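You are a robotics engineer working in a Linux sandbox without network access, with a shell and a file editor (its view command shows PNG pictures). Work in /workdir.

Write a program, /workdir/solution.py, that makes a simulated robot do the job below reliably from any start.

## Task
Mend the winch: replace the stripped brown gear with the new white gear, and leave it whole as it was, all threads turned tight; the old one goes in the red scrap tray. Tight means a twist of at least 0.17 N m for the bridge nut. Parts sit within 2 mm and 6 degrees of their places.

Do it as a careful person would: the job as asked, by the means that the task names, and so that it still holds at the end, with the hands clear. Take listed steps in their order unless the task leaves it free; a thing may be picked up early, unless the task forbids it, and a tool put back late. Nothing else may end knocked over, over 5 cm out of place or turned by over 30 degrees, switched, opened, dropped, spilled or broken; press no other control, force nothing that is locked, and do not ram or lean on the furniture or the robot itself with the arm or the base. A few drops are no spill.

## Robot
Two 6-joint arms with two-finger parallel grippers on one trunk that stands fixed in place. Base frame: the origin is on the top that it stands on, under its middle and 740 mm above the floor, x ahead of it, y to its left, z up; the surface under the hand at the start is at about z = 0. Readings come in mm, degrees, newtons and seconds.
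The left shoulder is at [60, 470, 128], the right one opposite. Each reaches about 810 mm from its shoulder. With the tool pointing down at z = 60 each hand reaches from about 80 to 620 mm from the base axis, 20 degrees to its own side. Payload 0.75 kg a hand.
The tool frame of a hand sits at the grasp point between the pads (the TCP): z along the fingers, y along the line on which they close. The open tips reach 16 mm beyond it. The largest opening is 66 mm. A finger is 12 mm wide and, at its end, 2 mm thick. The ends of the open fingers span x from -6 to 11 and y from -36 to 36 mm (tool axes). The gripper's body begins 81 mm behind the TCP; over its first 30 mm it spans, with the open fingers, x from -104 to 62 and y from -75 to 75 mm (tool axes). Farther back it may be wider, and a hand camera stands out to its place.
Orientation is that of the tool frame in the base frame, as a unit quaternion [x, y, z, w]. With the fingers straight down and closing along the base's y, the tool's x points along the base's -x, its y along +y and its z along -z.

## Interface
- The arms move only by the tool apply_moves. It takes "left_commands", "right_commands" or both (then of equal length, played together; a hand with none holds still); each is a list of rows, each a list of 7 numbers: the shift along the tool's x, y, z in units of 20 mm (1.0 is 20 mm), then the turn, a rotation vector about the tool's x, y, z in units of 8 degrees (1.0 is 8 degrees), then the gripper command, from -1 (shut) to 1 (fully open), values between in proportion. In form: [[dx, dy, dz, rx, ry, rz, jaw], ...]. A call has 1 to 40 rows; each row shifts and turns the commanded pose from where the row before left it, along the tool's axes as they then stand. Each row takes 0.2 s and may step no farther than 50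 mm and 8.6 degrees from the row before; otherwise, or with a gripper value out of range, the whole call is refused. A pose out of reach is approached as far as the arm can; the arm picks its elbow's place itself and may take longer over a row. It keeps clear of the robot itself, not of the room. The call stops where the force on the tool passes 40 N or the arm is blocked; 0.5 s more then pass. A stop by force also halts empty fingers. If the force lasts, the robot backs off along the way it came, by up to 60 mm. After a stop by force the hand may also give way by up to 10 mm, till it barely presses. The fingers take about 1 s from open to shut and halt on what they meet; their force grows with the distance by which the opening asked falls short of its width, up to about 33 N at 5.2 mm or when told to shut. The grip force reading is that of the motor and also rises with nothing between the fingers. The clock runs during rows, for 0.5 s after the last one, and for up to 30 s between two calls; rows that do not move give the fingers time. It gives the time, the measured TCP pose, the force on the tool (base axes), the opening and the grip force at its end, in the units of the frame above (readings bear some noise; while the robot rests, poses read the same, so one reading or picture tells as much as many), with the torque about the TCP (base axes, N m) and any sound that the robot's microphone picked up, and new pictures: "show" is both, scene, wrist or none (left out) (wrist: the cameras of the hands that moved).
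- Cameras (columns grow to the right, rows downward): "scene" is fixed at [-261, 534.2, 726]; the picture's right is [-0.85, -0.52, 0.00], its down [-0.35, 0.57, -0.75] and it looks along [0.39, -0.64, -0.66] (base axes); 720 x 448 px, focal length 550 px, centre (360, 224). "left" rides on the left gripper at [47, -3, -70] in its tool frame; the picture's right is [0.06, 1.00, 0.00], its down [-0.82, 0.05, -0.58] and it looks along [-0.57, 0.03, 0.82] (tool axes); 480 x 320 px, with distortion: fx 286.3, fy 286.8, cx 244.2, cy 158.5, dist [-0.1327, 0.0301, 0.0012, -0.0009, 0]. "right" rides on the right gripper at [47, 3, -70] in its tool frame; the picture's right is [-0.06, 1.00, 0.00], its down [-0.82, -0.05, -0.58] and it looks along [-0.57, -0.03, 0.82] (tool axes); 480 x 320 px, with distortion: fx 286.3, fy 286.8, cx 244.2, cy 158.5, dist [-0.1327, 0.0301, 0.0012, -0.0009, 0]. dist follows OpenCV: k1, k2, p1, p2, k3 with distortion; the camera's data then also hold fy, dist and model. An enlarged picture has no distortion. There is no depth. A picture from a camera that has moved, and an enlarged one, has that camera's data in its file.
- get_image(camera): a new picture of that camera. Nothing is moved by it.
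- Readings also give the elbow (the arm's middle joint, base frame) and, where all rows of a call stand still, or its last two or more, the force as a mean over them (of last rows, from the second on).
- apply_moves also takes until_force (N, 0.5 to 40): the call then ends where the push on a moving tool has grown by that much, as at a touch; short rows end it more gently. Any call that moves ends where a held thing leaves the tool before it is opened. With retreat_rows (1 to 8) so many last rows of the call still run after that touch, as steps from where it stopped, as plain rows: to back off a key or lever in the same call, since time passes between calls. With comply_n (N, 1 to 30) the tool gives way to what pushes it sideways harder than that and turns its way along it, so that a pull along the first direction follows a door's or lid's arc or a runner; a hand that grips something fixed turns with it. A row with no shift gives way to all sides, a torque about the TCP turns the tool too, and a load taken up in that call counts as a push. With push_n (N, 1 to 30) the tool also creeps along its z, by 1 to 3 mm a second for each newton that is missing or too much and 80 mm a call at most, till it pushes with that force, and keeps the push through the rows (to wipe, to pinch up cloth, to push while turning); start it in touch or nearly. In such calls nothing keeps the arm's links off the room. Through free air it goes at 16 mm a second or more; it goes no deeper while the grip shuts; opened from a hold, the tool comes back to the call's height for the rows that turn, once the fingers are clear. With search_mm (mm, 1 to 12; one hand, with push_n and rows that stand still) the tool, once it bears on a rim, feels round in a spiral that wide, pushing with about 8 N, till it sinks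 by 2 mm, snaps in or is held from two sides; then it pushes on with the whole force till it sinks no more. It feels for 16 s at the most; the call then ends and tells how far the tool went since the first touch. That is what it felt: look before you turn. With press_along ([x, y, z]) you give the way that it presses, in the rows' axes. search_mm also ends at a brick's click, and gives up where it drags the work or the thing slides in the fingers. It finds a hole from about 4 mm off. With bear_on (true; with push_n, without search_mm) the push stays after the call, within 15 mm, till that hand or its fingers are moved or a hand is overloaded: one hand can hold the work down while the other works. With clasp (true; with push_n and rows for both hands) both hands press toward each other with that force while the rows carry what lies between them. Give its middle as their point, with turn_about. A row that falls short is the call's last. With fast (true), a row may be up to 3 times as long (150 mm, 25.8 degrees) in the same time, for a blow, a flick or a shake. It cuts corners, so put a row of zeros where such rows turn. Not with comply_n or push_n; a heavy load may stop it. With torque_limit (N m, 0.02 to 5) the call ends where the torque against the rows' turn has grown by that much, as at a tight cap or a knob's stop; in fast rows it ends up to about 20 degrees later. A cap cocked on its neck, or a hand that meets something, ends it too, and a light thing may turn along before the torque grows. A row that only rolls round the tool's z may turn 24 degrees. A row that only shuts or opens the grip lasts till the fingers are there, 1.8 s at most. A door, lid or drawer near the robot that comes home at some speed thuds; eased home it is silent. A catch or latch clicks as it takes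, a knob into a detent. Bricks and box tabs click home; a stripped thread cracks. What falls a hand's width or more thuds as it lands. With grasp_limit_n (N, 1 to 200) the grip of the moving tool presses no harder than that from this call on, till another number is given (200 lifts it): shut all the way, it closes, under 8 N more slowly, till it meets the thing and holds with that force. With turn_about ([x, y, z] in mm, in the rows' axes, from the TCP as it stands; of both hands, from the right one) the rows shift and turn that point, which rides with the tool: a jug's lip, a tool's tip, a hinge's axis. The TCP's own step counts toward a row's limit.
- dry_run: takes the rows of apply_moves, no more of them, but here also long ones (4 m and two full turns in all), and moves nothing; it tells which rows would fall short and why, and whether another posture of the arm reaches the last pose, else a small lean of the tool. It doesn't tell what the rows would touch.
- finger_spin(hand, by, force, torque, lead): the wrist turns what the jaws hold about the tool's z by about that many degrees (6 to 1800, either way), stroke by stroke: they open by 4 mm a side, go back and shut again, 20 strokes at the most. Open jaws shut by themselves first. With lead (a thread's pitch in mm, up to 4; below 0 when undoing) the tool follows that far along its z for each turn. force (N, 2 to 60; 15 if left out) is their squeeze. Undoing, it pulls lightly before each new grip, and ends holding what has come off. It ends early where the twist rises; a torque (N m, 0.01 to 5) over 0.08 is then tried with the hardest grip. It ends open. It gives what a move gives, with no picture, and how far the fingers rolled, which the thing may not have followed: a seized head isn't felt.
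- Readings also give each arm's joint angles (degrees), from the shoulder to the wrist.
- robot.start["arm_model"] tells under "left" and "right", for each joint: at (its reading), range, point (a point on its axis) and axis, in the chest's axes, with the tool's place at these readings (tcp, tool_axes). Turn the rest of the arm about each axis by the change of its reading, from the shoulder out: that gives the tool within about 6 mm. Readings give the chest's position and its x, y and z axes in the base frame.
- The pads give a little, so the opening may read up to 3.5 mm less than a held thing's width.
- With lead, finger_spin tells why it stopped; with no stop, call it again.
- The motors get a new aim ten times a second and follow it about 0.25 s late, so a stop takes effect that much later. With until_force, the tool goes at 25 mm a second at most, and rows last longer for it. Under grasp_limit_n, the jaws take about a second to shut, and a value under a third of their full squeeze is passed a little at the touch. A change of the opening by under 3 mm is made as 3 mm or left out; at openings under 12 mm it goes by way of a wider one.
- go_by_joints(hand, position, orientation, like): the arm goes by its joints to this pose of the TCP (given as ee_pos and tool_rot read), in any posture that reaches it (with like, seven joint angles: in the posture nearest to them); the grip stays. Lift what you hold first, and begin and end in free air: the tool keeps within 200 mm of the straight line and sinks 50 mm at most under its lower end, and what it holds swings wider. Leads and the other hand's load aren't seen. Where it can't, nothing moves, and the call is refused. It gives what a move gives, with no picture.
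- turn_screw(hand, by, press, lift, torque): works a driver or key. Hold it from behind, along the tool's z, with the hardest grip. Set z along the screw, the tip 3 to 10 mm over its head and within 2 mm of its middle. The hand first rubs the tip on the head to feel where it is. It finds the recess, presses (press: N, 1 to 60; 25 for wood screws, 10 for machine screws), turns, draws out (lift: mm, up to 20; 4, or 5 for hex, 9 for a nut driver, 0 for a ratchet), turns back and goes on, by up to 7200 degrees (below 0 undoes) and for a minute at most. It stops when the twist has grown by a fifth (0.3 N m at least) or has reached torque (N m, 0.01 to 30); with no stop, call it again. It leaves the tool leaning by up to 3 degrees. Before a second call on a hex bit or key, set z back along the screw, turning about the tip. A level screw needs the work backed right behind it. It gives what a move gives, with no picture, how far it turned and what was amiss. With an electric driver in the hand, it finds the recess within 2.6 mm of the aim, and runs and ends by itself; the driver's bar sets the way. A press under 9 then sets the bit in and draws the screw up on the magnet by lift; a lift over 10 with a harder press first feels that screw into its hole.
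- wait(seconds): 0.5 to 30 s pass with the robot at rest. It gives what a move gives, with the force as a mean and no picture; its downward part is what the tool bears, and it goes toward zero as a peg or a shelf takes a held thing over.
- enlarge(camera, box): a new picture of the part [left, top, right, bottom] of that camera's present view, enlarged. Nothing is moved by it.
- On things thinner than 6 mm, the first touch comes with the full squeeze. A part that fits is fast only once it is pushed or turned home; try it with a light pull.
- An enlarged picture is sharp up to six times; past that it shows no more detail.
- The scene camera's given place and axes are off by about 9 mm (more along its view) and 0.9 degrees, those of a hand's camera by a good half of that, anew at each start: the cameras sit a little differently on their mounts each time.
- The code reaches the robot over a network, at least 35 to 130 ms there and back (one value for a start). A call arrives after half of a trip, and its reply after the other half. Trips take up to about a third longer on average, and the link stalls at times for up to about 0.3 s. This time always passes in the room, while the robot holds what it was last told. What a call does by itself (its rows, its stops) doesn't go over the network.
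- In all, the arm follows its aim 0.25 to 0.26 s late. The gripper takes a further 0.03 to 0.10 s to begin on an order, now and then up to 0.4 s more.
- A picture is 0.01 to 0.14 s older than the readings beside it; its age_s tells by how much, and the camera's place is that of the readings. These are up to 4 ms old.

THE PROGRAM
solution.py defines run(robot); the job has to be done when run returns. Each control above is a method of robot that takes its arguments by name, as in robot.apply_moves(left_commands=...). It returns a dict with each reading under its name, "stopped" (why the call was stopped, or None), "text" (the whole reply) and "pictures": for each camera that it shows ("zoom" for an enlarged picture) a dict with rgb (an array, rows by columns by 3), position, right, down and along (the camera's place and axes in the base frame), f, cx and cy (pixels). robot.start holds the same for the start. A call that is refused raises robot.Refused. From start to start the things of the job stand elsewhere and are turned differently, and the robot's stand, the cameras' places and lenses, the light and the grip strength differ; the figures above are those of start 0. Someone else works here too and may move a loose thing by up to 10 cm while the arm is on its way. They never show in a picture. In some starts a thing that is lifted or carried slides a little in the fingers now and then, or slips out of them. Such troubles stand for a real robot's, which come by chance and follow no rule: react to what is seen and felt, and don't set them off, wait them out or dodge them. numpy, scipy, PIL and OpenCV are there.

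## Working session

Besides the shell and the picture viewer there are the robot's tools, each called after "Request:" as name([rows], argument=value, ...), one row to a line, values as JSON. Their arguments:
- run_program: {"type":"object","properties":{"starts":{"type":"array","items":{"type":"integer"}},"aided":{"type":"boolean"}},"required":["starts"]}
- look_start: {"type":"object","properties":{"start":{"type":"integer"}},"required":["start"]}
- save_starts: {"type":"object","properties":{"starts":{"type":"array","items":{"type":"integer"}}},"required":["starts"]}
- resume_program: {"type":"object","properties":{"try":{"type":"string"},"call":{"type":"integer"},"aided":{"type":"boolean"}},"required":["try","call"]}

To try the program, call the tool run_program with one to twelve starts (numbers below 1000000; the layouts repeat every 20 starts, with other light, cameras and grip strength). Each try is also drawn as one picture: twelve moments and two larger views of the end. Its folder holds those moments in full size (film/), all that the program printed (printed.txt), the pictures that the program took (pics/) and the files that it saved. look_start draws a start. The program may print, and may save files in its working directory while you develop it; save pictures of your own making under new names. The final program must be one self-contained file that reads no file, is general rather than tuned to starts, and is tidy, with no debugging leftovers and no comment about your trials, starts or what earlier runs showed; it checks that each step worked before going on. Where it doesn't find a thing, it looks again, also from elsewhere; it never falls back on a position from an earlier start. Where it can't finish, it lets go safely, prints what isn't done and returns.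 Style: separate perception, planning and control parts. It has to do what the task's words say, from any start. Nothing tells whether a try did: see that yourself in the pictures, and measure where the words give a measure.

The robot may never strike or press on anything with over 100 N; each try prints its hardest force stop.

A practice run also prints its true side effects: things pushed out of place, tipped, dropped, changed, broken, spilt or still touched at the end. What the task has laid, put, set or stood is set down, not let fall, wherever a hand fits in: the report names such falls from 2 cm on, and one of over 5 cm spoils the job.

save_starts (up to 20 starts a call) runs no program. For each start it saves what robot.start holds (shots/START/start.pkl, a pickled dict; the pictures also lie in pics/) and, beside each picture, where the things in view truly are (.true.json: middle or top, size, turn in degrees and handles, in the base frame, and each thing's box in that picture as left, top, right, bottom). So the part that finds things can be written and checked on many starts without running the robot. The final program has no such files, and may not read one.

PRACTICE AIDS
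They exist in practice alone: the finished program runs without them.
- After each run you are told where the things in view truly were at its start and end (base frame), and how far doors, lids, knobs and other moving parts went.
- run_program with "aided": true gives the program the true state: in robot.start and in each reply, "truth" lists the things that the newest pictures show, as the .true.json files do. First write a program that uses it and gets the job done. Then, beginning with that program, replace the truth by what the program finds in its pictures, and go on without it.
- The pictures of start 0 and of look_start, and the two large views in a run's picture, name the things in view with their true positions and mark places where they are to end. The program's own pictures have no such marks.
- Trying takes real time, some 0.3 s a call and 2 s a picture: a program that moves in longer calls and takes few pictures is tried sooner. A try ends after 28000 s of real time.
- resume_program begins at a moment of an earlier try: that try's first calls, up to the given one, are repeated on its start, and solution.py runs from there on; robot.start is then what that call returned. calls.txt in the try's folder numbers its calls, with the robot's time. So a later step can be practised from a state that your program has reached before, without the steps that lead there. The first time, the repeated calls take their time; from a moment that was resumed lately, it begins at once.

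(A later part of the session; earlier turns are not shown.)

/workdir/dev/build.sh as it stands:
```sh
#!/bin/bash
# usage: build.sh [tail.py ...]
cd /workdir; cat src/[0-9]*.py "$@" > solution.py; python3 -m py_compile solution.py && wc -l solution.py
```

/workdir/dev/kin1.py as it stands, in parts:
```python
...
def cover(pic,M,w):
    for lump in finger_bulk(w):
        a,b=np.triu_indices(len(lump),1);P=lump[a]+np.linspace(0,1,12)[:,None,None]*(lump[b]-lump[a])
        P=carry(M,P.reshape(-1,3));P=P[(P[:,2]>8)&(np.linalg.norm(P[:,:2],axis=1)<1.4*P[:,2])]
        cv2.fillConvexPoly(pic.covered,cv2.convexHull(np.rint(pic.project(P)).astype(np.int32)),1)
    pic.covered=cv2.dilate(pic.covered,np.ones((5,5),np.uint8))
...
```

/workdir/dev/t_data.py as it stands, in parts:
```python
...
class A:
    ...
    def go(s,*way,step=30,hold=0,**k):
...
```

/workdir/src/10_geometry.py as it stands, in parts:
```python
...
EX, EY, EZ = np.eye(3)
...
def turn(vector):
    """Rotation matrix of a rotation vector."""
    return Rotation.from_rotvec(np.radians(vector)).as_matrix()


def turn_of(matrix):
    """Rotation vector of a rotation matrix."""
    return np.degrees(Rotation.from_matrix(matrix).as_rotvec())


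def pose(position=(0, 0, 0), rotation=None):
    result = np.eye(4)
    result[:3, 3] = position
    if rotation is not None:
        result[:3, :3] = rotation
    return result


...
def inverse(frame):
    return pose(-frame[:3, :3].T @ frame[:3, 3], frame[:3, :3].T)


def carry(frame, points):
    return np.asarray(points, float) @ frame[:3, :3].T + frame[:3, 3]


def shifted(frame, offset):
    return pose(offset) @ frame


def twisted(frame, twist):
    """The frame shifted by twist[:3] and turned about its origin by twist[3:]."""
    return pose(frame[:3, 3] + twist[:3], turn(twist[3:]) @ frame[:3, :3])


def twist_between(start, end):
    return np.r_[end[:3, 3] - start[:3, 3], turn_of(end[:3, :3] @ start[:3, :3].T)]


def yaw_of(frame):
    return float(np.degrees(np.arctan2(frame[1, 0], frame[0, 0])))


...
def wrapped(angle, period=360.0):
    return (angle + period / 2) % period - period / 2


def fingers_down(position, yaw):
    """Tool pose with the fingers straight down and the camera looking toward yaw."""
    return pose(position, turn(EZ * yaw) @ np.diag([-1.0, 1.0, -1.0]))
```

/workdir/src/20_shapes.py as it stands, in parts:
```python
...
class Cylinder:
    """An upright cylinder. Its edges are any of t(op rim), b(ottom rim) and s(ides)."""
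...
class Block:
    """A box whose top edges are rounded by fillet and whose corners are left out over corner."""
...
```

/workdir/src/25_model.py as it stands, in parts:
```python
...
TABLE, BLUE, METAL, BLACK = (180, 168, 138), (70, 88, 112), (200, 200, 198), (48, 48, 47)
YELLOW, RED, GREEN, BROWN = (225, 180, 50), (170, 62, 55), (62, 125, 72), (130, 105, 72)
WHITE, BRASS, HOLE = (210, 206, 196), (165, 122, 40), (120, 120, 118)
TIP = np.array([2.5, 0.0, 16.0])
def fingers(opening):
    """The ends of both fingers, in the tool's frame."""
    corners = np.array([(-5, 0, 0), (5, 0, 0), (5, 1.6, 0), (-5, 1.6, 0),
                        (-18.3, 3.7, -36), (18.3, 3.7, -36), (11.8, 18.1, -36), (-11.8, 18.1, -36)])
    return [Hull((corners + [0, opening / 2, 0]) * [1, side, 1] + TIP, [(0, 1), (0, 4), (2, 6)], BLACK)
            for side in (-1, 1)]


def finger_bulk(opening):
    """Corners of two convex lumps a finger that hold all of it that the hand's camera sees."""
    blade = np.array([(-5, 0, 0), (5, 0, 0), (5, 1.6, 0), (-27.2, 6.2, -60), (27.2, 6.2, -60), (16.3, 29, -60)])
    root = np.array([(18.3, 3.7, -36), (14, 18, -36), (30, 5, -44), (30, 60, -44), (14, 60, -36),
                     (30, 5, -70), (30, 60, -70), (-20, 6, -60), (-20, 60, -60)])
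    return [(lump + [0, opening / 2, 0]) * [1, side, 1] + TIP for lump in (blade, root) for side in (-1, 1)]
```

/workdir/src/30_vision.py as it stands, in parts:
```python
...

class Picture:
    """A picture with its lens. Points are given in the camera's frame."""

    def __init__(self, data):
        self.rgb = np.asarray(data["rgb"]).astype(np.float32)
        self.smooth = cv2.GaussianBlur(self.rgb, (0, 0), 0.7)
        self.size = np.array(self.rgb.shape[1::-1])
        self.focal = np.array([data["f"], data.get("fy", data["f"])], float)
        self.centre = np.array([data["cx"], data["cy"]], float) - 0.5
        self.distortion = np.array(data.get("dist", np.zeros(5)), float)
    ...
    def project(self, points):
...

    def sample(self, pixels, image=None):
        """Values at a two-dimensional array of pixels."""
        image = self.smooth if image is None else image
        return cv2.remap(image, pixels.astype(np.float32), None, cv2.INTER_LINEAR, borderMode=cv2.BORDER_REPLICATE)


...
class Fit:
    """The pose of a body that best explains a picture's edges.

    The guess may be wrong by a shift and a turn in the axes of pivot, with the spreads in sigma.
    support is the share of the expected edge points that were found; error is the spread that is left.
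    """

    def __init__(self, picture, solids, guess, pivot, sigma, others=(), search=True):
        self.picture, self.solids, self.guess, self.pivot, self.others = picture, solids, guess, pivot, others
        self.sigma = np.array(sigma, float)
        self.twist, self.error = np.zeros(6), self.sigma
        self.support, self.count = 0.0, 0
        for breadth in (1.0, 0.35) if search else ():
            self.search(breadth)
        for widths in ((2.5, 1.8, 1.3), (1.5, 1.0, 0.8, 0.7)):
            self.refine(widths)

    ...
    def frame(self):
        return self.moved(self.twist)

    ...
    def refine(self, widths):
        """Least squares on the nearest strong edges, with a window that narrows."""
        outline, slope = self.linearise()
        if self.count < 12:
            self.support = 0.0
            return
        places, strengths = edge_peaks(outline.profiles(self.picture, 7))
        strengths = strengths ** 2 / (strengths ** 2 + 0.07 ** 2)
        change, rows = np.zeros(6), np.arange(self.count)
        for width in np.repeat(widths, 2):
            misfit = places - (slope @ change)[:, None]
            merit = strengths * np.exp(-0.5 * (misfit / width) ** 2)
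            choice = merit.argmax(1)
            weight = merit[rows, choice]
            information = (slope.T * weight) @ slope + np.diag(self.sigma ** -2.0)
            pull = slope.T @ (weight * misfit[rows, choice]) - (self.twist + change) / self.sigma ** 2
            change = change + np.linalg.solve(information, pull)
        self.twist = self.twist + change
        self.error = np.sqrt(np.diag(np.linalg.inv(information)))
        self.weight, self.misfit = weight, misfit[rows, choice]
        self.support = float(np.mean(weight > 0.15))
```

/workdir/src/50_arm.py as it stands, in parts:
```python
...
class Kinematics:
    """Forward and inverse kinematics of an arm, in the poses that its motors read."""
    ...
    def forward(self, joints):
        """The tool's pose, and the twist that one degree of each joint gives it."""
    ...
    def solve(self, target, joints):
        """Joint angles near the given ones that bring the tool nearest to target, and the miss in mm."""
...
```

View /workdir/runs/008_start5/film.png

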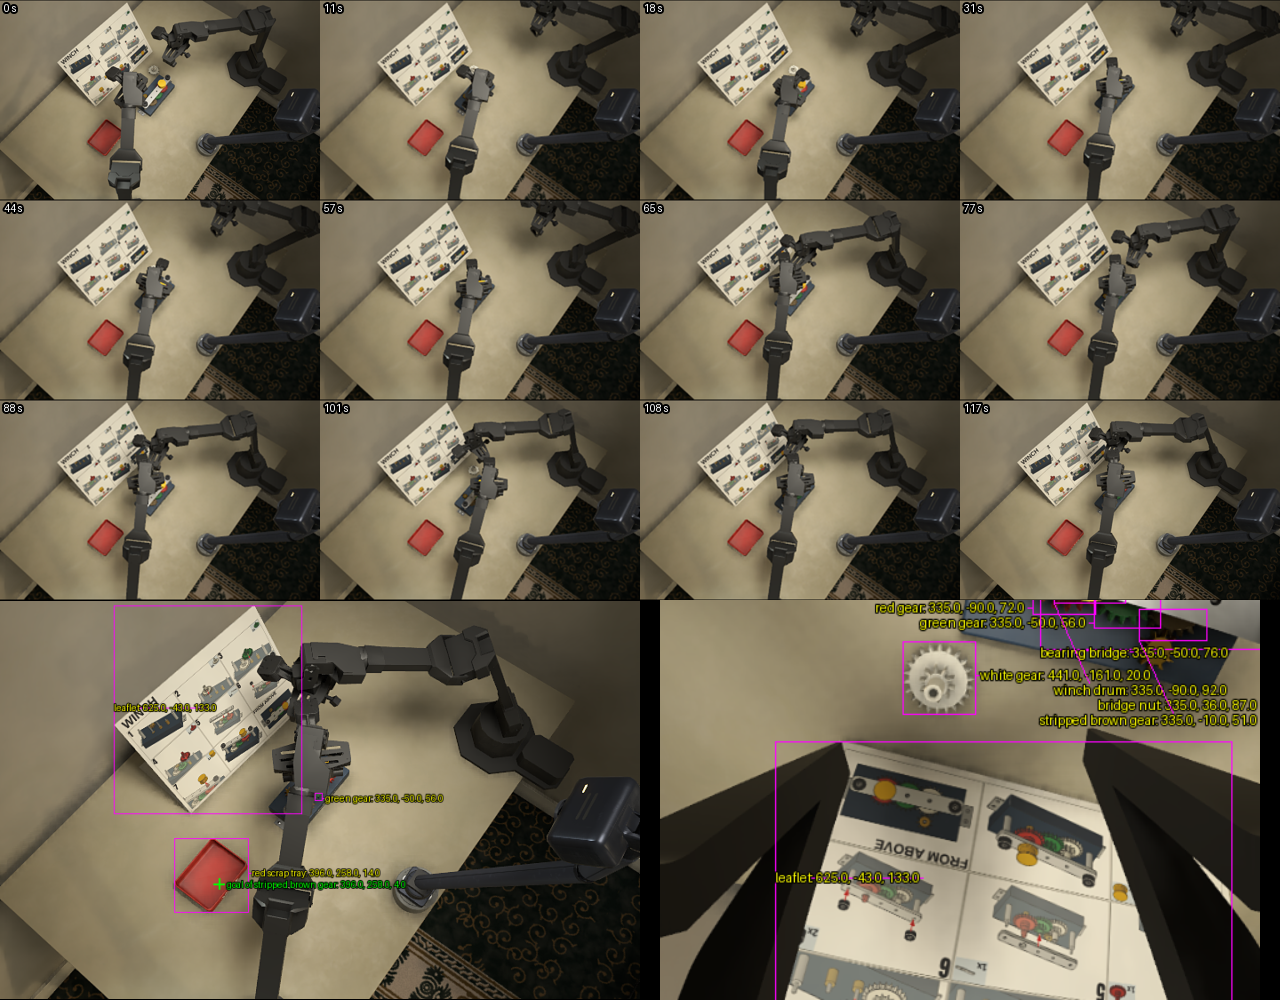

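```bash
cd /workdir; python3 - <<'EOF'
s=open('src/25_model.py').read()
i=s.index('def finger_bulk')
s=s[:i]+'''def finger_bulk(opening):
    """Corners of two convex lumps a finger that hold all of it that the hand's camera sees."""
    blade = np.array([(-5, 0, 0), (5, 0, 0), (5, 1.6, 0), (-27.2, 6.2, -60), (16.3, 6.2, -60), (16.3, 29, -60)])
    root = np.array([(13, 3.7, -38), (13, 60, -38), (24, 5, -50), (24, 60, -50),
                     (24, 5, -66), (24, 60, -66), (-20, 6, -60), (-20, 60, -60)])
    return [(lump + [0, opening / 2, 0]) * [1, side, 1] + TIP for lump in (blade, root) for side in (-1, 1)]


STUD_Y, STUD_TOP, PIN_TOP = 86.0, 90.0, 78.0


def frame_solids():
    """The fixed parts of the winch."""
    solids = [Block([-37, -100, 0], [62.5, 100, 30], BLUE, fillet=2.5, corner=4, edges="t"),
              Cylinder(40.4, 40, 14.5, 31, 38.5, BRASS, ""), Cylinder(40.4, 40, 9.6, 31, 39.2, BRASS, "t")]
    for y in (-STUD_Y, STUD_Y):
        solids += [Cylinder(0, y, 7, 30, 72, METAL), Cylinder(0, y, 3, 72, STUD_TOP, METAL, "s")]
    for y, collar, top in ((40, 31, PIN_TOP), (0, 41, PIN_TOP), (-40, 51, 66)):
        solids += [Cylinder(0, y, 7, 30, collar, BRASS), Cylinder(0, y, 3, collar, top, METAL, "s")]
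    return solids


def gear_solids(colour, height):
    return [Cylinder(0, 0, 29.5, 0, 7.5, colour, ""), Cylinder(0, 0, 24.5, 0, 8, colour, "t"),
            Cylinder(0, 0, 14.5, 8, 19.5, colour, ""), Cylinder(0, 0, 7, 20, height, colour, "ts", 1.0)]


def output_gear_solids():
    return [Cylinder(0, 0, 29.5, 0, 7.5, RED, ""), Cylinder(0, 0, 24.5, 0, 8, RED, "t"),
            Cylinder(0, 0, 9, 8, 42, RED, "")]


def bridge_solids():
    return [Block([-15, -100, 0], [15, 100, 8], METAL, corner=8),
            *(Cylinder(0, y, 3.3, 7, 8.01, HOLE, "t") for y in (-STUD_Y, 0, 40, STUD_Y))]


def drum_solids():
    return [Cylinder(0, 0, 19, 19, 22, YELLOW), Cylinder(0, 0, 15, 3, 19, YELLOW, "s"), Cylinder(0, 0, 19, 0, 3, YELLOW)]


def nut_solids():
    return [Cylinder(0, 0, 12.1, 3.2, 14.8, BLACK, step=1.5)]


class Part:
    """A part of the winch and where it is believed to be. Its frame lies in the middle of its foot.

    seat: its foot in the winch's frame; clear: the height of its foot when just off its pins;
    width: what the fingers take hold of; tips: how high above its foot the fingertips go.
    """

    def __init__(self, name, solids, radius, height, seat, clear, width, tips):
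        self.name, self.solids, self.radius, self.height = name, solids, radius, height
        self.seat, self.clear, self.width, self.tips = pose(seat), clear, width, tips
        self.frame, self.fitted, self.in_hand = None, False, None


def make_parts():
    parts = [Part("drum", drum_solids(), 19, 22, (0, -40, 81), 93, 38, 9),
             Part("far nut", nut_solids(), 12.5, 15, (0, -STUD_Y, 80), STUD_TOP, 25, 4),
             Part("near nut", nut_solids(), 12.5, 15, (0, STUD_Y, 80), STUD_TOP, 25, 4),
             Part("bridge", bridge_solids(), 100, 8, (0, 0, 72), 93, 30, 1.5),
             Part("red gear", output_gear_solids(), 29.5, 42, (0, -40, 51), PIN_TOP, 18, 13),
             Part("green gear", gear_solids(GREEN, 30), 29.5, 30, (0, 0, 41), PIN_TOP, 14, 21.5),
             Part("brown gear", gear_solids(BROWN, 40), 29.5, 40, (0, 40, 31), PIN_TOP, 14, 24),
             Part("white gear", gear_solids(WHITE, 40), 29.5, 40, (0, 40, 31), PIN_TOP, 14, 24)]
    return {part.name: part for part in parts}

'''
open('src/25_model.py','w').write(s)

s=open('src/20_shapes.py').read()
s+='''
class Placed:
    """A solid that is set into another frame."""

    def __init__(self, solid, frame):
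        self.solid, self.frame, self.back, self.colour = solid, frame, inverse(frame), solid.colour

    def hit(self, origin, rays):
        return self.solid.hit(carry(self.back, origin), rays @ self.frame[:3, :3])

    def edges(self, eye):
        for points, along in self.solid.edges(carry(self.back, eye)):
            yield carry(self.frame, points), along @ self.frame[:3, :3].T

'''
open('src/20_shapes.py','w').write(s)

s=open('src/30_vision.py').read()
s=s.replace('''    def sample(self''','''    def cover(self, lumps):
        """Mark as covered what lies behind these convex lumps."""
        for lump in lumps:
            a, b = np.triu_indices(len(lump), 1)
            points = (lump[a] + np.linspace(0, 1, 12)[:, None, None] * (lump[b] - lump[a])).reshape(-1, 3)
            points = points[(points[:, 2] > 8) & (np.linalg.norm(points[:, :2], axis=1) < 1.4 * points[:, 2])]
            if len(points) > 2:
                cv2.fillConvexPoly(self.covered, cv2.convexHull(np.rint(self.project(points)).astype(np.int32)), 1)
        self.covered = cv2.dilate(self.covered, np.ones((5, 5), np.uint8))

    def sample(self''')
s=s.replace('''        self.twist, self.error = np.zeros(6), self.sigma
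''','''        self.twist, self.covariance = np.zeros(6), np.diag(self.sigma ** 2)
''').replace('''        self.error = np.sqrt(np.diag(np.linalg.inv(information)))
''','''        self.covariance = np.linalg.inv(information)
''').replace("error is the spread that is left","covariance is the doubt that is left")
s=s.replace('''class Picture:
''','''def camera_pose(data):
    axes = np.c_[data["right"], data["down"], data["along"]]
    return pose(data["position"], Rotation.from_matrix(axes).as_matrix())


class Picture:
''')
open('src/30_vision.py','w').write(s)
EOF
cat >> src/50_arm.py <<'EOF'

class ReadingError:
    """A Kalman filter for the twist from the tool's pose as read to its true pose.

    It is the sum of joint offsets, a constant twist, and a local part that fades as the tool moves on.
    """

    LOCAL = np.array([1.5, 1.5, 1.5, 0.4, 0.4, 0.4])
    PLAY = np.array([0.5, 0.5, 0.5, 0.12, 0.12, 0.2])
    FLOOR = np.array([0.1, 0.1, 0.15, 0.15, 0.15, 0.1])

    def __init__(self, reading):
        self.state, self.anchor = np.zeros(18), reading
        self.covariance = np.diag(np.r_[[0.7] * 6, [14, 14, 7, 2.5, 2.5, 4], self.LOCAL] ** 2)

    def kept(self, reading):
        return np.exp(-np.linalg.norm(twist_between(self.anchor, reading)) / 200)

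    def twist(self, reading, jacobian):
        return jacobian @ self.state[:6] + self.state[6:12] + self.kept(reading) * self.state[12:]

    def move_to(self, reading, jacobian):
        """Age the estimate for a new pose; gives the spread of the twist there."""
        kept = self.kept(reading)
        fade = np.r_[np.ones(12), np.full(6, kept)]
        self.state, self.covariance = self.state * fade, self.covariance * np.outer(fade, fade)
        self.covariance[12:, 12:] += np.diag((1 - kept ** 2) * self.LOCAL ** 2 + self.PLAY ** 2)
        self.anchor, self.basis = reading, np.hstack([jacobian, np.eye(6), np.eye(6)])
        return np.sqrt(np.diag(self.basis @ self.covariance @ self.basis.T))

    def update(self, surprise, covariance):
        spread = self.basis @ self.covariance @ self.basis.T + 2 * covariance + np.diag(self.FLOOR ** 2)
        gain = self.covariance @ self.basis.T @ np.linalg.inv(spread)
        self.state = self.state + gain @ surprise
        self.covariance = self.covariance - gain @ self.basis @ self.covariance


class Arm:
    """One arm. Targets and the tool's pose are true poses, as far as they are known."""

    OPEN = 66.0
    RUN_UP = np.array([1.2, 1.2, 1.2, 1.5, 1.5, 2.0])
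    STRETCH = 592.0

    def __init__(self, robot, side):
        self.robot, self.side = robot, side
        self.kinematics = Kinematics(robot.start["arm_model"][side], np.array(robot.start["chest position"]))
        self.take(robot.start)
        self.aim, self.lag, self.jaw = self.reading, np.zeros(6), 1.0
        self.error = ReadingError(self.reading)
        self.mount = inverse(camera_pose(robot.start["pictures"][side])) @ self.reading
        self.held = None

    def take(self, reply):
        """Keep the readings of a reply."""
        name = self.side + "_"
        self.reply, self.stopped = reply, reply.get("stopped")
        self.reading = pose(reply[name + "ee_pos"], Rotation.from_quat(reply[name + "tool_rot"]).as_matrix())
        self.joints = np.array(reply[name + "joint angles"])[Kinematics.JOINTS]
        self.jacobian = self.kinematics.forward(self.joints)[1]
        self.force, self.moment = np.array(reply[name + "force"]), np.array(reply[name + "moment"])
        self.opening = reply[name + "gripper_width"]

    @property
    def tool(self):
        return twisted(self.reading, self.error.twist(self.reading, self.jacobian))

    @property
    def camera(self):
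        return self.tool @ inverse(self.mount)

    def heading(self, position):
        """The direction from the shoulder to a place."""
        offset = position - self.kinematics.shoulder
        return float(np.degrees(np.arctan2(offset[1], offset[0])))

    def stretch(self, position):
        """The distance from shoulder to wrist with the fingers straight down at a place."""
        wrist = np.linalg.norm(self.kinematics.points[4] - self.kinematics.tool[:3, 3])
        return float(np.linalg.norm(position + wrist * EZ - self.kinematics.shoulder))

    def reading_for(self, target):
        """The reading at which the tool is truly at target, and the arm's Jacobian there."""
        reading, joints = target, self.joints
        for _ in range(2):
            joints = self.kinematics.solve(reading, joints)[0]
            jacobian = self.kinematics.forward(joints)[1]
            reading = twisted(target, -self.error.twist(reading, jacobian))
        return reading, jacobian

    def aim_for(self, target):
        return twisted(self.reading_for(target)[0], -self.lag)

    def play(self, aims, rest=1, **options):
        """Send the command through (pose, mm a row) pairs. Tells whether it got to the end."""
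        rows = []
        for aim, step in aims:
            twist = twist_between(self.aim, aim)
            count = int(max(np.linalg.norm(twist[:3]) / step, np.linalg.norm(twist[3:]) / min(8, step))) + 1
            for _ in range(count):
                following = twisted(self.aim, twist / count)
                change, self.aim = inverse(self.aim) @ following, following
                rows.append([*map(float, change[:3, 3] / 20), *map(float, turn_of(change[:3, :3]) / 8), self.jaw])
        rows += [[0.0] * 6 + [self.jaw]] * rest
        while rows:
            batch, rows = rows[:40], rows[40:]
            wanted = {key: value for key, value in options.items() if key != "show" or not rows}
            self.take(self.robot.apply_moves(**{self.side + "_commands": batch}, **wanted))
            if self.stopped:
                break
        off = twist_between(self.aim, self.reading)
        if self.stopped or np.linalg.norm(off[:3]) > 25 or np.linalg.norm(off[3:]) > 8:
            self.resync()
            return False
        return True

    def resync(self):
        """Take the command to lie where the tool is, after the robot has changed it by itself."""
        self.aim, self.lag = self.reading, np.zeros(6)

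    def glide(self, *targets, step=35, **options):
        return self.play([(self.aim_for(target), step) for target in targets], **options)

    def nudge(self, offset, step=10, **options):
        """Move the tool truly by this offset, without letting it turn."""
        start = self.tool
        change = twist_between(self.reading_for(start)[0], self.reading_for(shifted(start, offset))[0])
        return self.play([(twisted(self.aim, change), step)], **options)

    def settle(self, target, **options):
        """Come down on target with a run-up in every joint, so that their friction always acts alike."""
        reading, jacobian = self.reading_for(target)
        aim = twisted(reading, -self.lag)
        rise = np.linalg.lstsq(jacobian, np.r_[10 * EZ, np.zeros(3)], rcond=None)[0]
        run_up = np.where(rise < -0.1, -1, 1) * np.maximum(np.abs(rise), self.RUN_UP)
        arrived = self.play([(twisted(aim, jacobian @ run_up), 30), (aim, 6)], **options)
        if arrived:
            self.lag = twist_between(self.aim, self.reading)
        return arrived

    def set_jaws(self, opening, **options):
        self.jaw = float(np.clip(2 * opening / self.OPEN - 1, -1, 1))
        self.play([], rest=2, **options)

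    def spin(self, **options):
        self.take(self.robot.finger_spin(hand=self.side, **options))
        self.resync()

    def picture(self, box=None):
        """The present picture of the hand's camera, or an enlarged part of it."""
        if box is not None:
            data = self.robot.enlarge(camera=self.side, box=[int(v) for v in box])["pictures"]["zoom"]
        else:
            data = (self.reply.get("pictures") or {}).get(self.side)
            if data is None:
                data = self.robot.get_image(camera=self.side)["pictures"][self.side]
        picture = Picture(data)
        picture.cover([carry(self.mount, lump) for lump in finger_bulk(self.opening)])
        return picture

EOF
cat > dev/hooks.py <<'EOF'


# ---------------------------------------------------------------- development hooks
import pickle, time as _time
np.set_printoptions(precision=1, suppress=True, linewidth=220)
_LOG = open("log.txt", "w"); _N = [0]; _T0 = _time.time()
def log(*a):
    print(*a, file=_LOG, flush=True)
_take = Arm.take
def _logged_take(self, reply):
    _take(self, reply)
    if hasattr(self, "error"):
        log(f"  [{reply['time_s']:.0f}] {self.side[0]} tool", self.tool[:3, 3], "tilt", turn_of(self.tool[:3, :3] @ fingers_down([0,0,0], yaw_of(self.tool) + 180)[:3, :3].T)[:2],
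            f"yaw {wrapped(yaw_of(self.tool) + 180):.1f} lag", twist_between(self.aim, self.reading), "F", self.force, "M", np.array2string(self.moment, precision=2), "w", self.opening, reply[self.side + "_grip_force"], reply.get("stopped") or "",
            *[l for l in reply["text"].split("\n") if not l.startswith(("time_s", "left_", "right_", "chest", "right joints", "left joints"))])
Arm.take = _logged_take
_fit = Fit.__init__
_FITS = open("fits.pkl", "wb")
def _logged_fit(self, picture, solids, guess, pivot, sigma, others=(), **k):
    _fit(self, picture, solids, guess, pivot, sigma, others, **k)
    import sys
    who = sys._getframe(1).f_code.co_name
    if not hasattr(picture, "n"):
        picture.n = _N[0] = _N[0] + 1
        pickle.dump(dict(kind="pic", n=picture.n, rgb=picture.rgb.astype(np.uint8), focal=picture.focal, centre=picture.centre, dist=picture.distortion, covered=np.packbits(picture.covered)), _FITS)
    pickle.dump(dict(kind="fit", n=picture.n, who=who, guess=guess, pivot=pivot, sigma=self.sigma, frame=self.frame, support=self.support, pixels=self.outline.pixels, weight=getattr(self, "weight", None), others=[f for _, f in others], state=_STATE()), _FITS); _FITS.flush()
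    log(f"    fit#{picture.n} {who} n={self.count} sup={self.support:.2f}", self.twist, "sd", np.array2string(np.sqrt(np.diag(self.covariance)), precision=2))
Fit.__init__ = _logged_fit
_JOB = []
def _STATE():
    if not _JOB: return None
    j = _JOB[0]
    return dict(parts={n: (p.frame, p.fitted, p.in_hand) for n, p in j.world.parts.items()}, winch=j.world.winch,
                arms={a.side: (a.tool, a.mount, a.reading, a.joints, a.opening, a.held and a.held.name) for a in j.arms})
EOF
cat > src/60_world.py <<'EOF'

# ============================================================================
# Perception: what the hands' cameras tell about the hands and the parts
# ============================================================================

class World:
    """Where the winch and the parts are believed to be."""

    def __init__(self):
        self.winch, self.fixed, self.parts = None, frame_solids(), make_parts()

    def seat(self, part):
        return self.winch @ part.seat

    def winch_solids(self):
        fitted = [Placed(solid, part.seat) for part in self.parts.values() if part.fitted for solid in part.solids]
        return self.fixed + fitted

    def calibrate(self, arm, picture):
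        """Find from the fingers how the camera sits on the hand."""
        picture.covered[:] = 0
        fit = Fit(picture, fingers(arm.opening), arm.mount, arm.mount @ pose(TIP), [6, 6, 6, 0.4, 0.4, 0.4])
        if fit.support > 0.7:
            arm.mount = fit.frame
        return fit.support > 0.7

    def sight_winch(self, arm, picture):
        """Correct the belief about the tool's pose by the winch."""
        tool = arm.tool
        view = arm.mount @ inverse(tool)
        spread = arm.error.move_to(arm.reading, arm.jacobian)
        held = [(arm.held.solids, arm.mount @ arm.held.in_hand)] if arm.held else []
        sigma = np.maximum(spread, [2.5, 2.5, 2.5, 0.8, 0.8, 0.8])
        fit = Fit(picture, self.winch_solids(), view @ self.winch, view @ pose(tool[:3, 3]), sigma, held)
        if fit.support < 0.5 or fit.count < 40:
            return False
        arm.error.update(twist_between(tool, self.winch @ inverse(fit.frame) @ arm.mount), fit.covariance)
        return True

    def sight_held(self, arm, picture):
        """Correct the belief about how the part lies in the fingers."""
        part = arm.held
        winch = [(self.winch_solids(), inverse(arm.camera) @ self.winch)]
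        fit = Fit(picture, part.solids, arm.mount @ part.in_hand, arm.mount @ pose(TIP), [2, 0.4, 2, 0.7, 2.5, 0.7], winch)
        if fit.support < 0.45:
            return False
        part.in_hand = inverse(arm.mount) @ fit.frame
        return True

EOF
cat > dev/t_dis.py <<'EOF'
class Job: pass
def run(robot):
    Tr={x['name']:x for x in robot.start['truth']}
    j=Job();j.world=w=World();j.arms=L,R=[Arm(robot,s) for s in('left','right')]
    c=np.array(Tr['bearing bridge']['centre'])*[1,1,0]
    w.winch=pose(c)
    for p in w.parts.values():
        p.fitted=p.name!='white gear';p.frame=w.seat(p)
    _JOB.append(j)
    rest={}
    for a,sg in((L,1),(R,-1)):
        w.calibrate(a,a.picture())
        rest[a]=fingers_down([300,sg*470,240],0)
        a.glide(rest[a])
    def above(a,p,yaw,z): return fingers_down([*p[:2],z],yaw)
    def look(a):
        pic=a.picture()
        if a.held: w.sight_held(a,pic)
        w.sight_winch(a,pic)
    def align(a,T,tol=.8):
        for i in range(5):
            a.settle(T,show='wrist');look(a)
            m=twist_between(a.tool,T);log('   miss',m)
            if np.linalg.norm(m[:2])<tol and np.linalg.norm(m[3:5])<.6:return
    def grab(a,p,yaw):
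        log('== grab',p.name)
        f=w.seat(p)[:3,3];z=f[2]+p.tips+16
        a.jaw=2*(p.width+22)/66-1
        a.glide(above(a,f,yaw,170))
        align(a,above(a,f,yaw,max(f[2]+p.height+16+8,z+12)))
        a.nudge([0,0,z-a.tool[2,3]],step=4,until_force=10,show='wrist');look(a)
        a.set_jaws(0,show='wrist');look(a)
    def got(a,p):
        p.in_hand=inverse(a.tool)@w.seat(p);p.fitted=False;a.held=p
    def lift(a,p):
        a.nudge([0,0,p.clear-p.seat[2,3]+15],step=4,show='wrist');look(a)
        a.picture([150,30,340,170])
        log('in hand',p.in_hand[:3,3],turn_of(p.in_hand[:3,:3]))
    def park(a,p,xy,yaw):
        log('== park',p.name)
        a.glide(above(a,a.tool[:3,3],yaw_of(a.tool)+180,165),above(a,xy,yaw,170),above(a,xy,yaw,p.tips+16+25))
        a.nudge([0,0,-35],step=2,until_force=5)
        a.play([],rest=2)
        a.set_jaws(p.width+20,show='wrist');a.held=None
        a.nudge([0,0,50],step=10,show='wrist');a.picture([120,0,360,160])
        a.glide(above(a,xy,yaw,170))
    def shots(a):
        for dy,z,yaw in((-100,170,80),(-40,150,0)):
            a.glide(above(a,c+[-20*(yaw==0),dy,0],yaw,z),show='wrist');look(a);a.picture([110,0,370,173])
        d=np.array(c+[0,0,55])-sc['position'];z=d@sc['along'];u=sc['cx']+sc['f']*(d@sc['right'])/z;v=sc['cy']+sc['f']*(d@sc['down'])/z;s=sc['f']/z*110
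        a.glide(above(a,c+[0,-250,0],45,190))
        robot.enlarge(camera='scene',box=[int(u-s),int(v-s*.62),int(u+s),int(v+s*.62)])
    sc=robot.start['pictures']['scene']
    P=w.parts
    R.glide(above(R,c+[0,-130,0],80,200),show='wrist');look(R)
    p=P['drum'];grab(R,p,80);got(R,p);lift(R,p);park(R,p,c+[-60,-180,0],80)
    shots(R)
    p=P['far nut'];grab(R,p,80)
    for k in range(6):
        R.spin(by=-720,lead=-1.0,torque=.5)
        log(R.reply['text']);log([t for t in R.reply.get('truth',[]) if 'nut' in t['name']])
        d=robot.get_image(camera='right');log([t for t in d.get('truth',[]) if 'nut' in t['name']])
        if 'come off' in R.reply['text'] or 'came off' in R.reply['text']:break
EOF
dev/build.sh dev/hooks.py dev/t_dis.py
```

```text
839 solution.py
```

Request:
run_program(starts=[19], aided=true)

```text
start 19: the program ran to its end; ended at 358 s after 41 calls; force stops 0; side effects: winch bridge is still touched; picture: runs/009_start19/film.png
truly, at the start (base frame, mm): white gear middle [371.0, -199.0, 20.0], turned 101.0 degrees; green gear middle [235.0, 0.0, 56.0], turned -90.0 degrees; red gear middle [235.0, -40.0, 72.0], turned -90.0 degrees; bearing bridge middle [235.0, 0.0, 76.0], turned -90.0 degrees; winch drum middle [235.0, -40.0, 92.0], turned -90.0 degrees; bridge nut middle [235.0, 86.0, 87.0], turned -90.0 degrees; bridge nut middle [235.0, -86.0, 87.0], turned -90.0 degrees; stripped brown gear middle [235.0, 40.0, 51.0], turned -90.0 degrees; leaflet middle [554.0, 16.0, 133.0], turned -89.0 degrees; red scrap tray middle [227.0, 298.0, 14.0], turned -99.0 degrees
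truly, at the end (base frame, mm): white gear middle [371.0, -199.0, 20.0], turned 101.0 degrees; green gear middle [235.0, 0.0, 56.0], turned -85.0 degrees; red gear middle [235.0, -40.0, 72.0], turned -95.0 degrees; bearing bridge middle [235.0, 0.0, 76.0], turned -90.0 degrees; winch drum middle [179.0, -179.0, 11.0], turned -88.0 degrees; bridge nut middle [235.0, 86.0, 87.0], turned -90.0 degrees; bridge nut middle [235.0, -86.0, 88.0], turned 42.0 degrees; stripped brown gear middle [235.0, 40.0, 51.0], turned -93.0 degrees; red scrap tray middle [227.0, 298.0, 14.0], turned -99.0 degrees; leaflet middle [554.0, 16.0, 133.0], turned -89.0 degrees
```

```bash
cd /workdir; ls; ls src dev runs; wc -l src/*.py dev/hooks.py dev/t_dis.py; cat runs/009_start19/log.txt | cut -c1-400 | tail -80
```

```text
__pycache__
dev
pics
runs
shots
solution.py
src
start0
dev:
base0.py
build.sh
bundle.py
fing0.py
fing1.py
fing2.py
fing3.py
geo1.py
geo2.py
hooks.py
kin.pkl
kin1.py
lib.py
mont.py
t_data.py
t_dis.py

runs:
002_start1
003_start11
003_start19
004_start11
004_start19
005_start11
006_start11
006_start16
006_start19
006_start4
006_start7
007_start1
007_start11
007_start16
008_start3
008_start5
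009_start19

src:
10_geometry.py
20_shapes.py
25_model.py
30_vision.py
50_arm.py
60_world.py
   75 src/10_geometry.py
  118 src/20_shapes.py
   90 src/25_model.py
  209 src/30_vision.py
  201 src/50_arm.py
   49 src/60_world.py
   34 dev/hooks.py
   63 dev/t_dis.py
  839 total
[{'name': 'bridge nut', 'centre': [235.0, 86.0, 87.0], 'size': [25.0, 25.0, 15.0], 'yaw': -90.0, 'tilt': 0, 'foot_top_z': [80.0, 95.0]}, {'name': 'bridge nut', 'centre': [235.0, -86.0, 88.0], 'size': [25.0, 25.0, 15.0], 'yaw': 42.0, 'tilt': 0, 'foot_top_z': [80.0, 95.0]}]
  [236] r tool [229.9 -84.5  75.8] tilt [-3.5 -2.8] yaw -116.5 lag [ -1.2   2.3 -10.4  -0.   -0.4   0.7] F [1.9 0.6 3.1] M [-0.11 -0.05  0.12] w 65.9 0.0  fingers rolled: -3.0 strokes: 3
time_s: 235.7
left_ee_pos: [297.5, 468.7, 236.8]
left_tool_rot: [0.0, 1.0, -0.01, 0.0]
left_force: [-1.2, 0.4, -0.4]
left_mean force: [-0.02, 0.05, 0.01]
left_moment: [0.05, 0.0, 0.0]
left_gripper_width: 65.9
left_grip_force: 0.1
left_joint angles: [-0.6, -23.0, 0.0, 111.3, 1.1, 91.8, -0.6]
left_elbow: [-1.9, 469.0, 427.1]
right_ee_pos: [228.9, -82.5, 74.8]
right_tool_rot: [0.845, 0.534, 0.005, 0.03]
right_force: [1.9, 0.6, 3.1]
right_mean force: [1.22, 0.71, 2.98]
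right_moment: [-0.11, -0.05, 0.12]
right_gripper_width: 65.9
right_grip_force: 0.0
right_joint angles: [67.9, 18.7, 0.0, 94.7, -3.4, 68.2, -175.5]
right_elbow: [117.0, -329.0, 393.0]
chest position: [-0.0, -0.1, 128.0]
chest axes: [[1.0, 0.0, 0.0], [0.0, 1.0, 0.0], [0.0, 0.0, 1.0]]
fingers rolled: -3.0
strokes: 3
[{'name': 'bridge nut', 'centre': [235.0, 86.0, 87.0], 'size': [25.0, 25.0, 15.0], 'yaw': -90.0, 'tilt': 0, 'foot_top_z': [80.0, 95.0]}, {'name': 'bridge nut', 'centre': [235.0, -86.0, 88.0], 'size': [25.0, 25.0, 15.0], 'yaw': 42.0, 'tilt': 0, 'foot_top_z': [80.0, 95.0]}]
[{'name': 'bridge nut', 'centre': [235.0, 86.0, 87.0], 'size': [25.0, 25.0, 15.0], 'yaw': -90.0, 'tilt': 0, 'foot_top_z': [80.0, 95.0]}, {'name': 'bridge nut', 'centre': [235.0, -86.0, 88.0], 'size': [25.0, 25.0, 15.0], 'yaw': 42.0, 'tilt': 0, 'foot_top_z': [80.0, 95.0]}]
  [304] r tool [229.8 -86.8  77.9] tilt [-5.3 -3.4] yaw -139.6 lag [ -0.1  -2.3   2.1  -0.7  -2.  -23.1] F [-2.9 -4.6 -0.6] M [-0.09 -0.06  0.06] w 65.9 0.0  fingers rolled: -3.0 strokes: 3
time_s: 304.4
left_ee_pos: [297.5, 468.7, 236.8]
left_tool_rot: [0.0, 1.0, -0.01, 0.0]
left_force: [0.4, 0.4, 0.1]
left_mean force: [-0.04, 0.07, -0.1]
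left_moment: [0.01, -0.02, 0.0]
left_gripper_width: 65.9
left_grip_force: 0.0
left_joint angles: [-0.6, -23.0, 0.0, 111.3, 1.1, 91.8, -0.6]
left_elbow: [-1.9, 469.0, 427.1]
right_ee_pos: [228.8, -84.8, 76.9]
right_tool_rot: [0.934, 0.353, 0.01, 0.045]
right_force: [-2.9, -4.6, -0.6]
right_mean force: [-2.14, -5.19, 0.22]
right_moment: [-0.09, -0.06, 0.06]
right_gripper_width: 65.9
right_grip_force: 0.0
right_joint angles: [68.4, 19.1, 0.0, 93.7, -4.6, 70.3, -151.4]
right_elbow: [117.0, -326.1, 392.1]
chest position: [-0.0, -0.1, 128.0]
chest axes: [[1.0, 0.0, 0.0], [0.0, 1.0, 0.0], [0.0, 0.0, 1.0]]
fingers rolled: -3.0
strokes: 3
[{'name': 'bridge nut', 'centre': [235.0, 86.0, 87.0], 'size': [25.0, 25.0, 15.0], 'yaw': -90.0, 'tilt': 0, 'foot_top_z': [80.0, 95.0]}, {'name': 'bridge nut', 'centre': [235.0, -86.0, 88.0], 'size': [25.0, 25.0, 15.0], 'yaw': 42.0, 'tilt': 0, 'foot_top_z': [80.0, 95.0]}]
[{'name': 'bridge nut', 'centre': [235.0, 86.0, 87.0], 'size': [25.0, 25.0, 15.0], 'yaw': -90.0, 'tilt': 0, 'foot_top_z': [80.0, 95.0]}, {'name': 'bridge nut', 'centre': [235.0, -86.0, 88.0], 'size': [25.0, 25.0, 15.0], 'yaw': 42.0, 'tilt': 0, 'foot_top_z': [80.0, 95.0]}]
  [358] r tool [231.1 -89.9  60.9] tilt [-6.1 -4.1] yaw -114.9 lag [  1.3  -3.2 -17.   -2.1   1.3  24.8] F [-0.3  1.1  2.4] M [0.17 0.01 0.08] w 32.3 13.7 the grip shut on nothing fingers rolled: -1.0 strokes: 1 stopped: the grip shut on nothing
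time_s: 357.7
left_ee_pos: [297.5, 468.7, 236.8]
left_tool_rot: [0.0, 1.0, -0.01, 0.0]
left_force: [0.4, -0.2, -1.2]
left_mean force: [0.18, -0.13, -0.12]
left_moment: [-0.01, 0.0, 0.02]
left_gripper_width: 65.9
left_grip_force: 0.1
left_joint angles: [-0.6, -23.0, 0.0, 111.3, 1.1, 91.8, -0.6]
left_elbow: [-1.9, 469.0, 427.1]
right_ee_pos: [230.1, -88.0, 59.9]
right_tool_rot: [0.836, 0.546, 0.002, 0.055]
right_force: [-0.3, 1.1, 2.4]
right_mean force: [0.19, 0.77, 3.12]
right_moment: [0.17, 0.01, 0.08]
right_gripper_width: 32.3
right_grip_force: 13.7
right_joint angles: [68.5, 20.3, 0.0, 95.5, -5.7, 67.8, -175.5]
right_elbow: [119.1, -320.8, 389.1]
chest position: [-0.0, -0.1, 128.0]
chest axes: [[1.0, 0.0, 0.0], [0.0, 1.0, 0.0], [0.0, 0.0, 1.0]]
fingers rolled: -1.0
strokes: 1
stopped: the grip shut on nothing
[{'name': 'bridge nut', 'centre': [235.0, 86.0, 87.0], 'size': [25.0, 25.0, 15.0], 'yaw': -90.0, 'tilt': 0, 'foot_top_z': [80.0, 95.0]}, {'name': 'bridge nut', 'centre': [235.0, -86.0, 88.0], 'size': [25.0, 25.0, 15.0], 'yaw': 42.0, 'tilt': 0, 'foot_top_z': [80.0, 95.0]}]
[{'name': 'bridge nut', 'centre': [235.0, 86.0, 87.0], 'size': [25.0, 25.0, 15.0], 'yaw': -90.0, 'tilt': 0, 'foot_top_z': [80.0, 95.0]}, {'name': 'bridge nut', 'centre': [235.0, -86.0, 88.0], 'size': [25.0, 25.0, 15.0], 'yaw': 42.0, 'tilt': 0, 'foot_top_z': [80.0, 95.0]}]
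```

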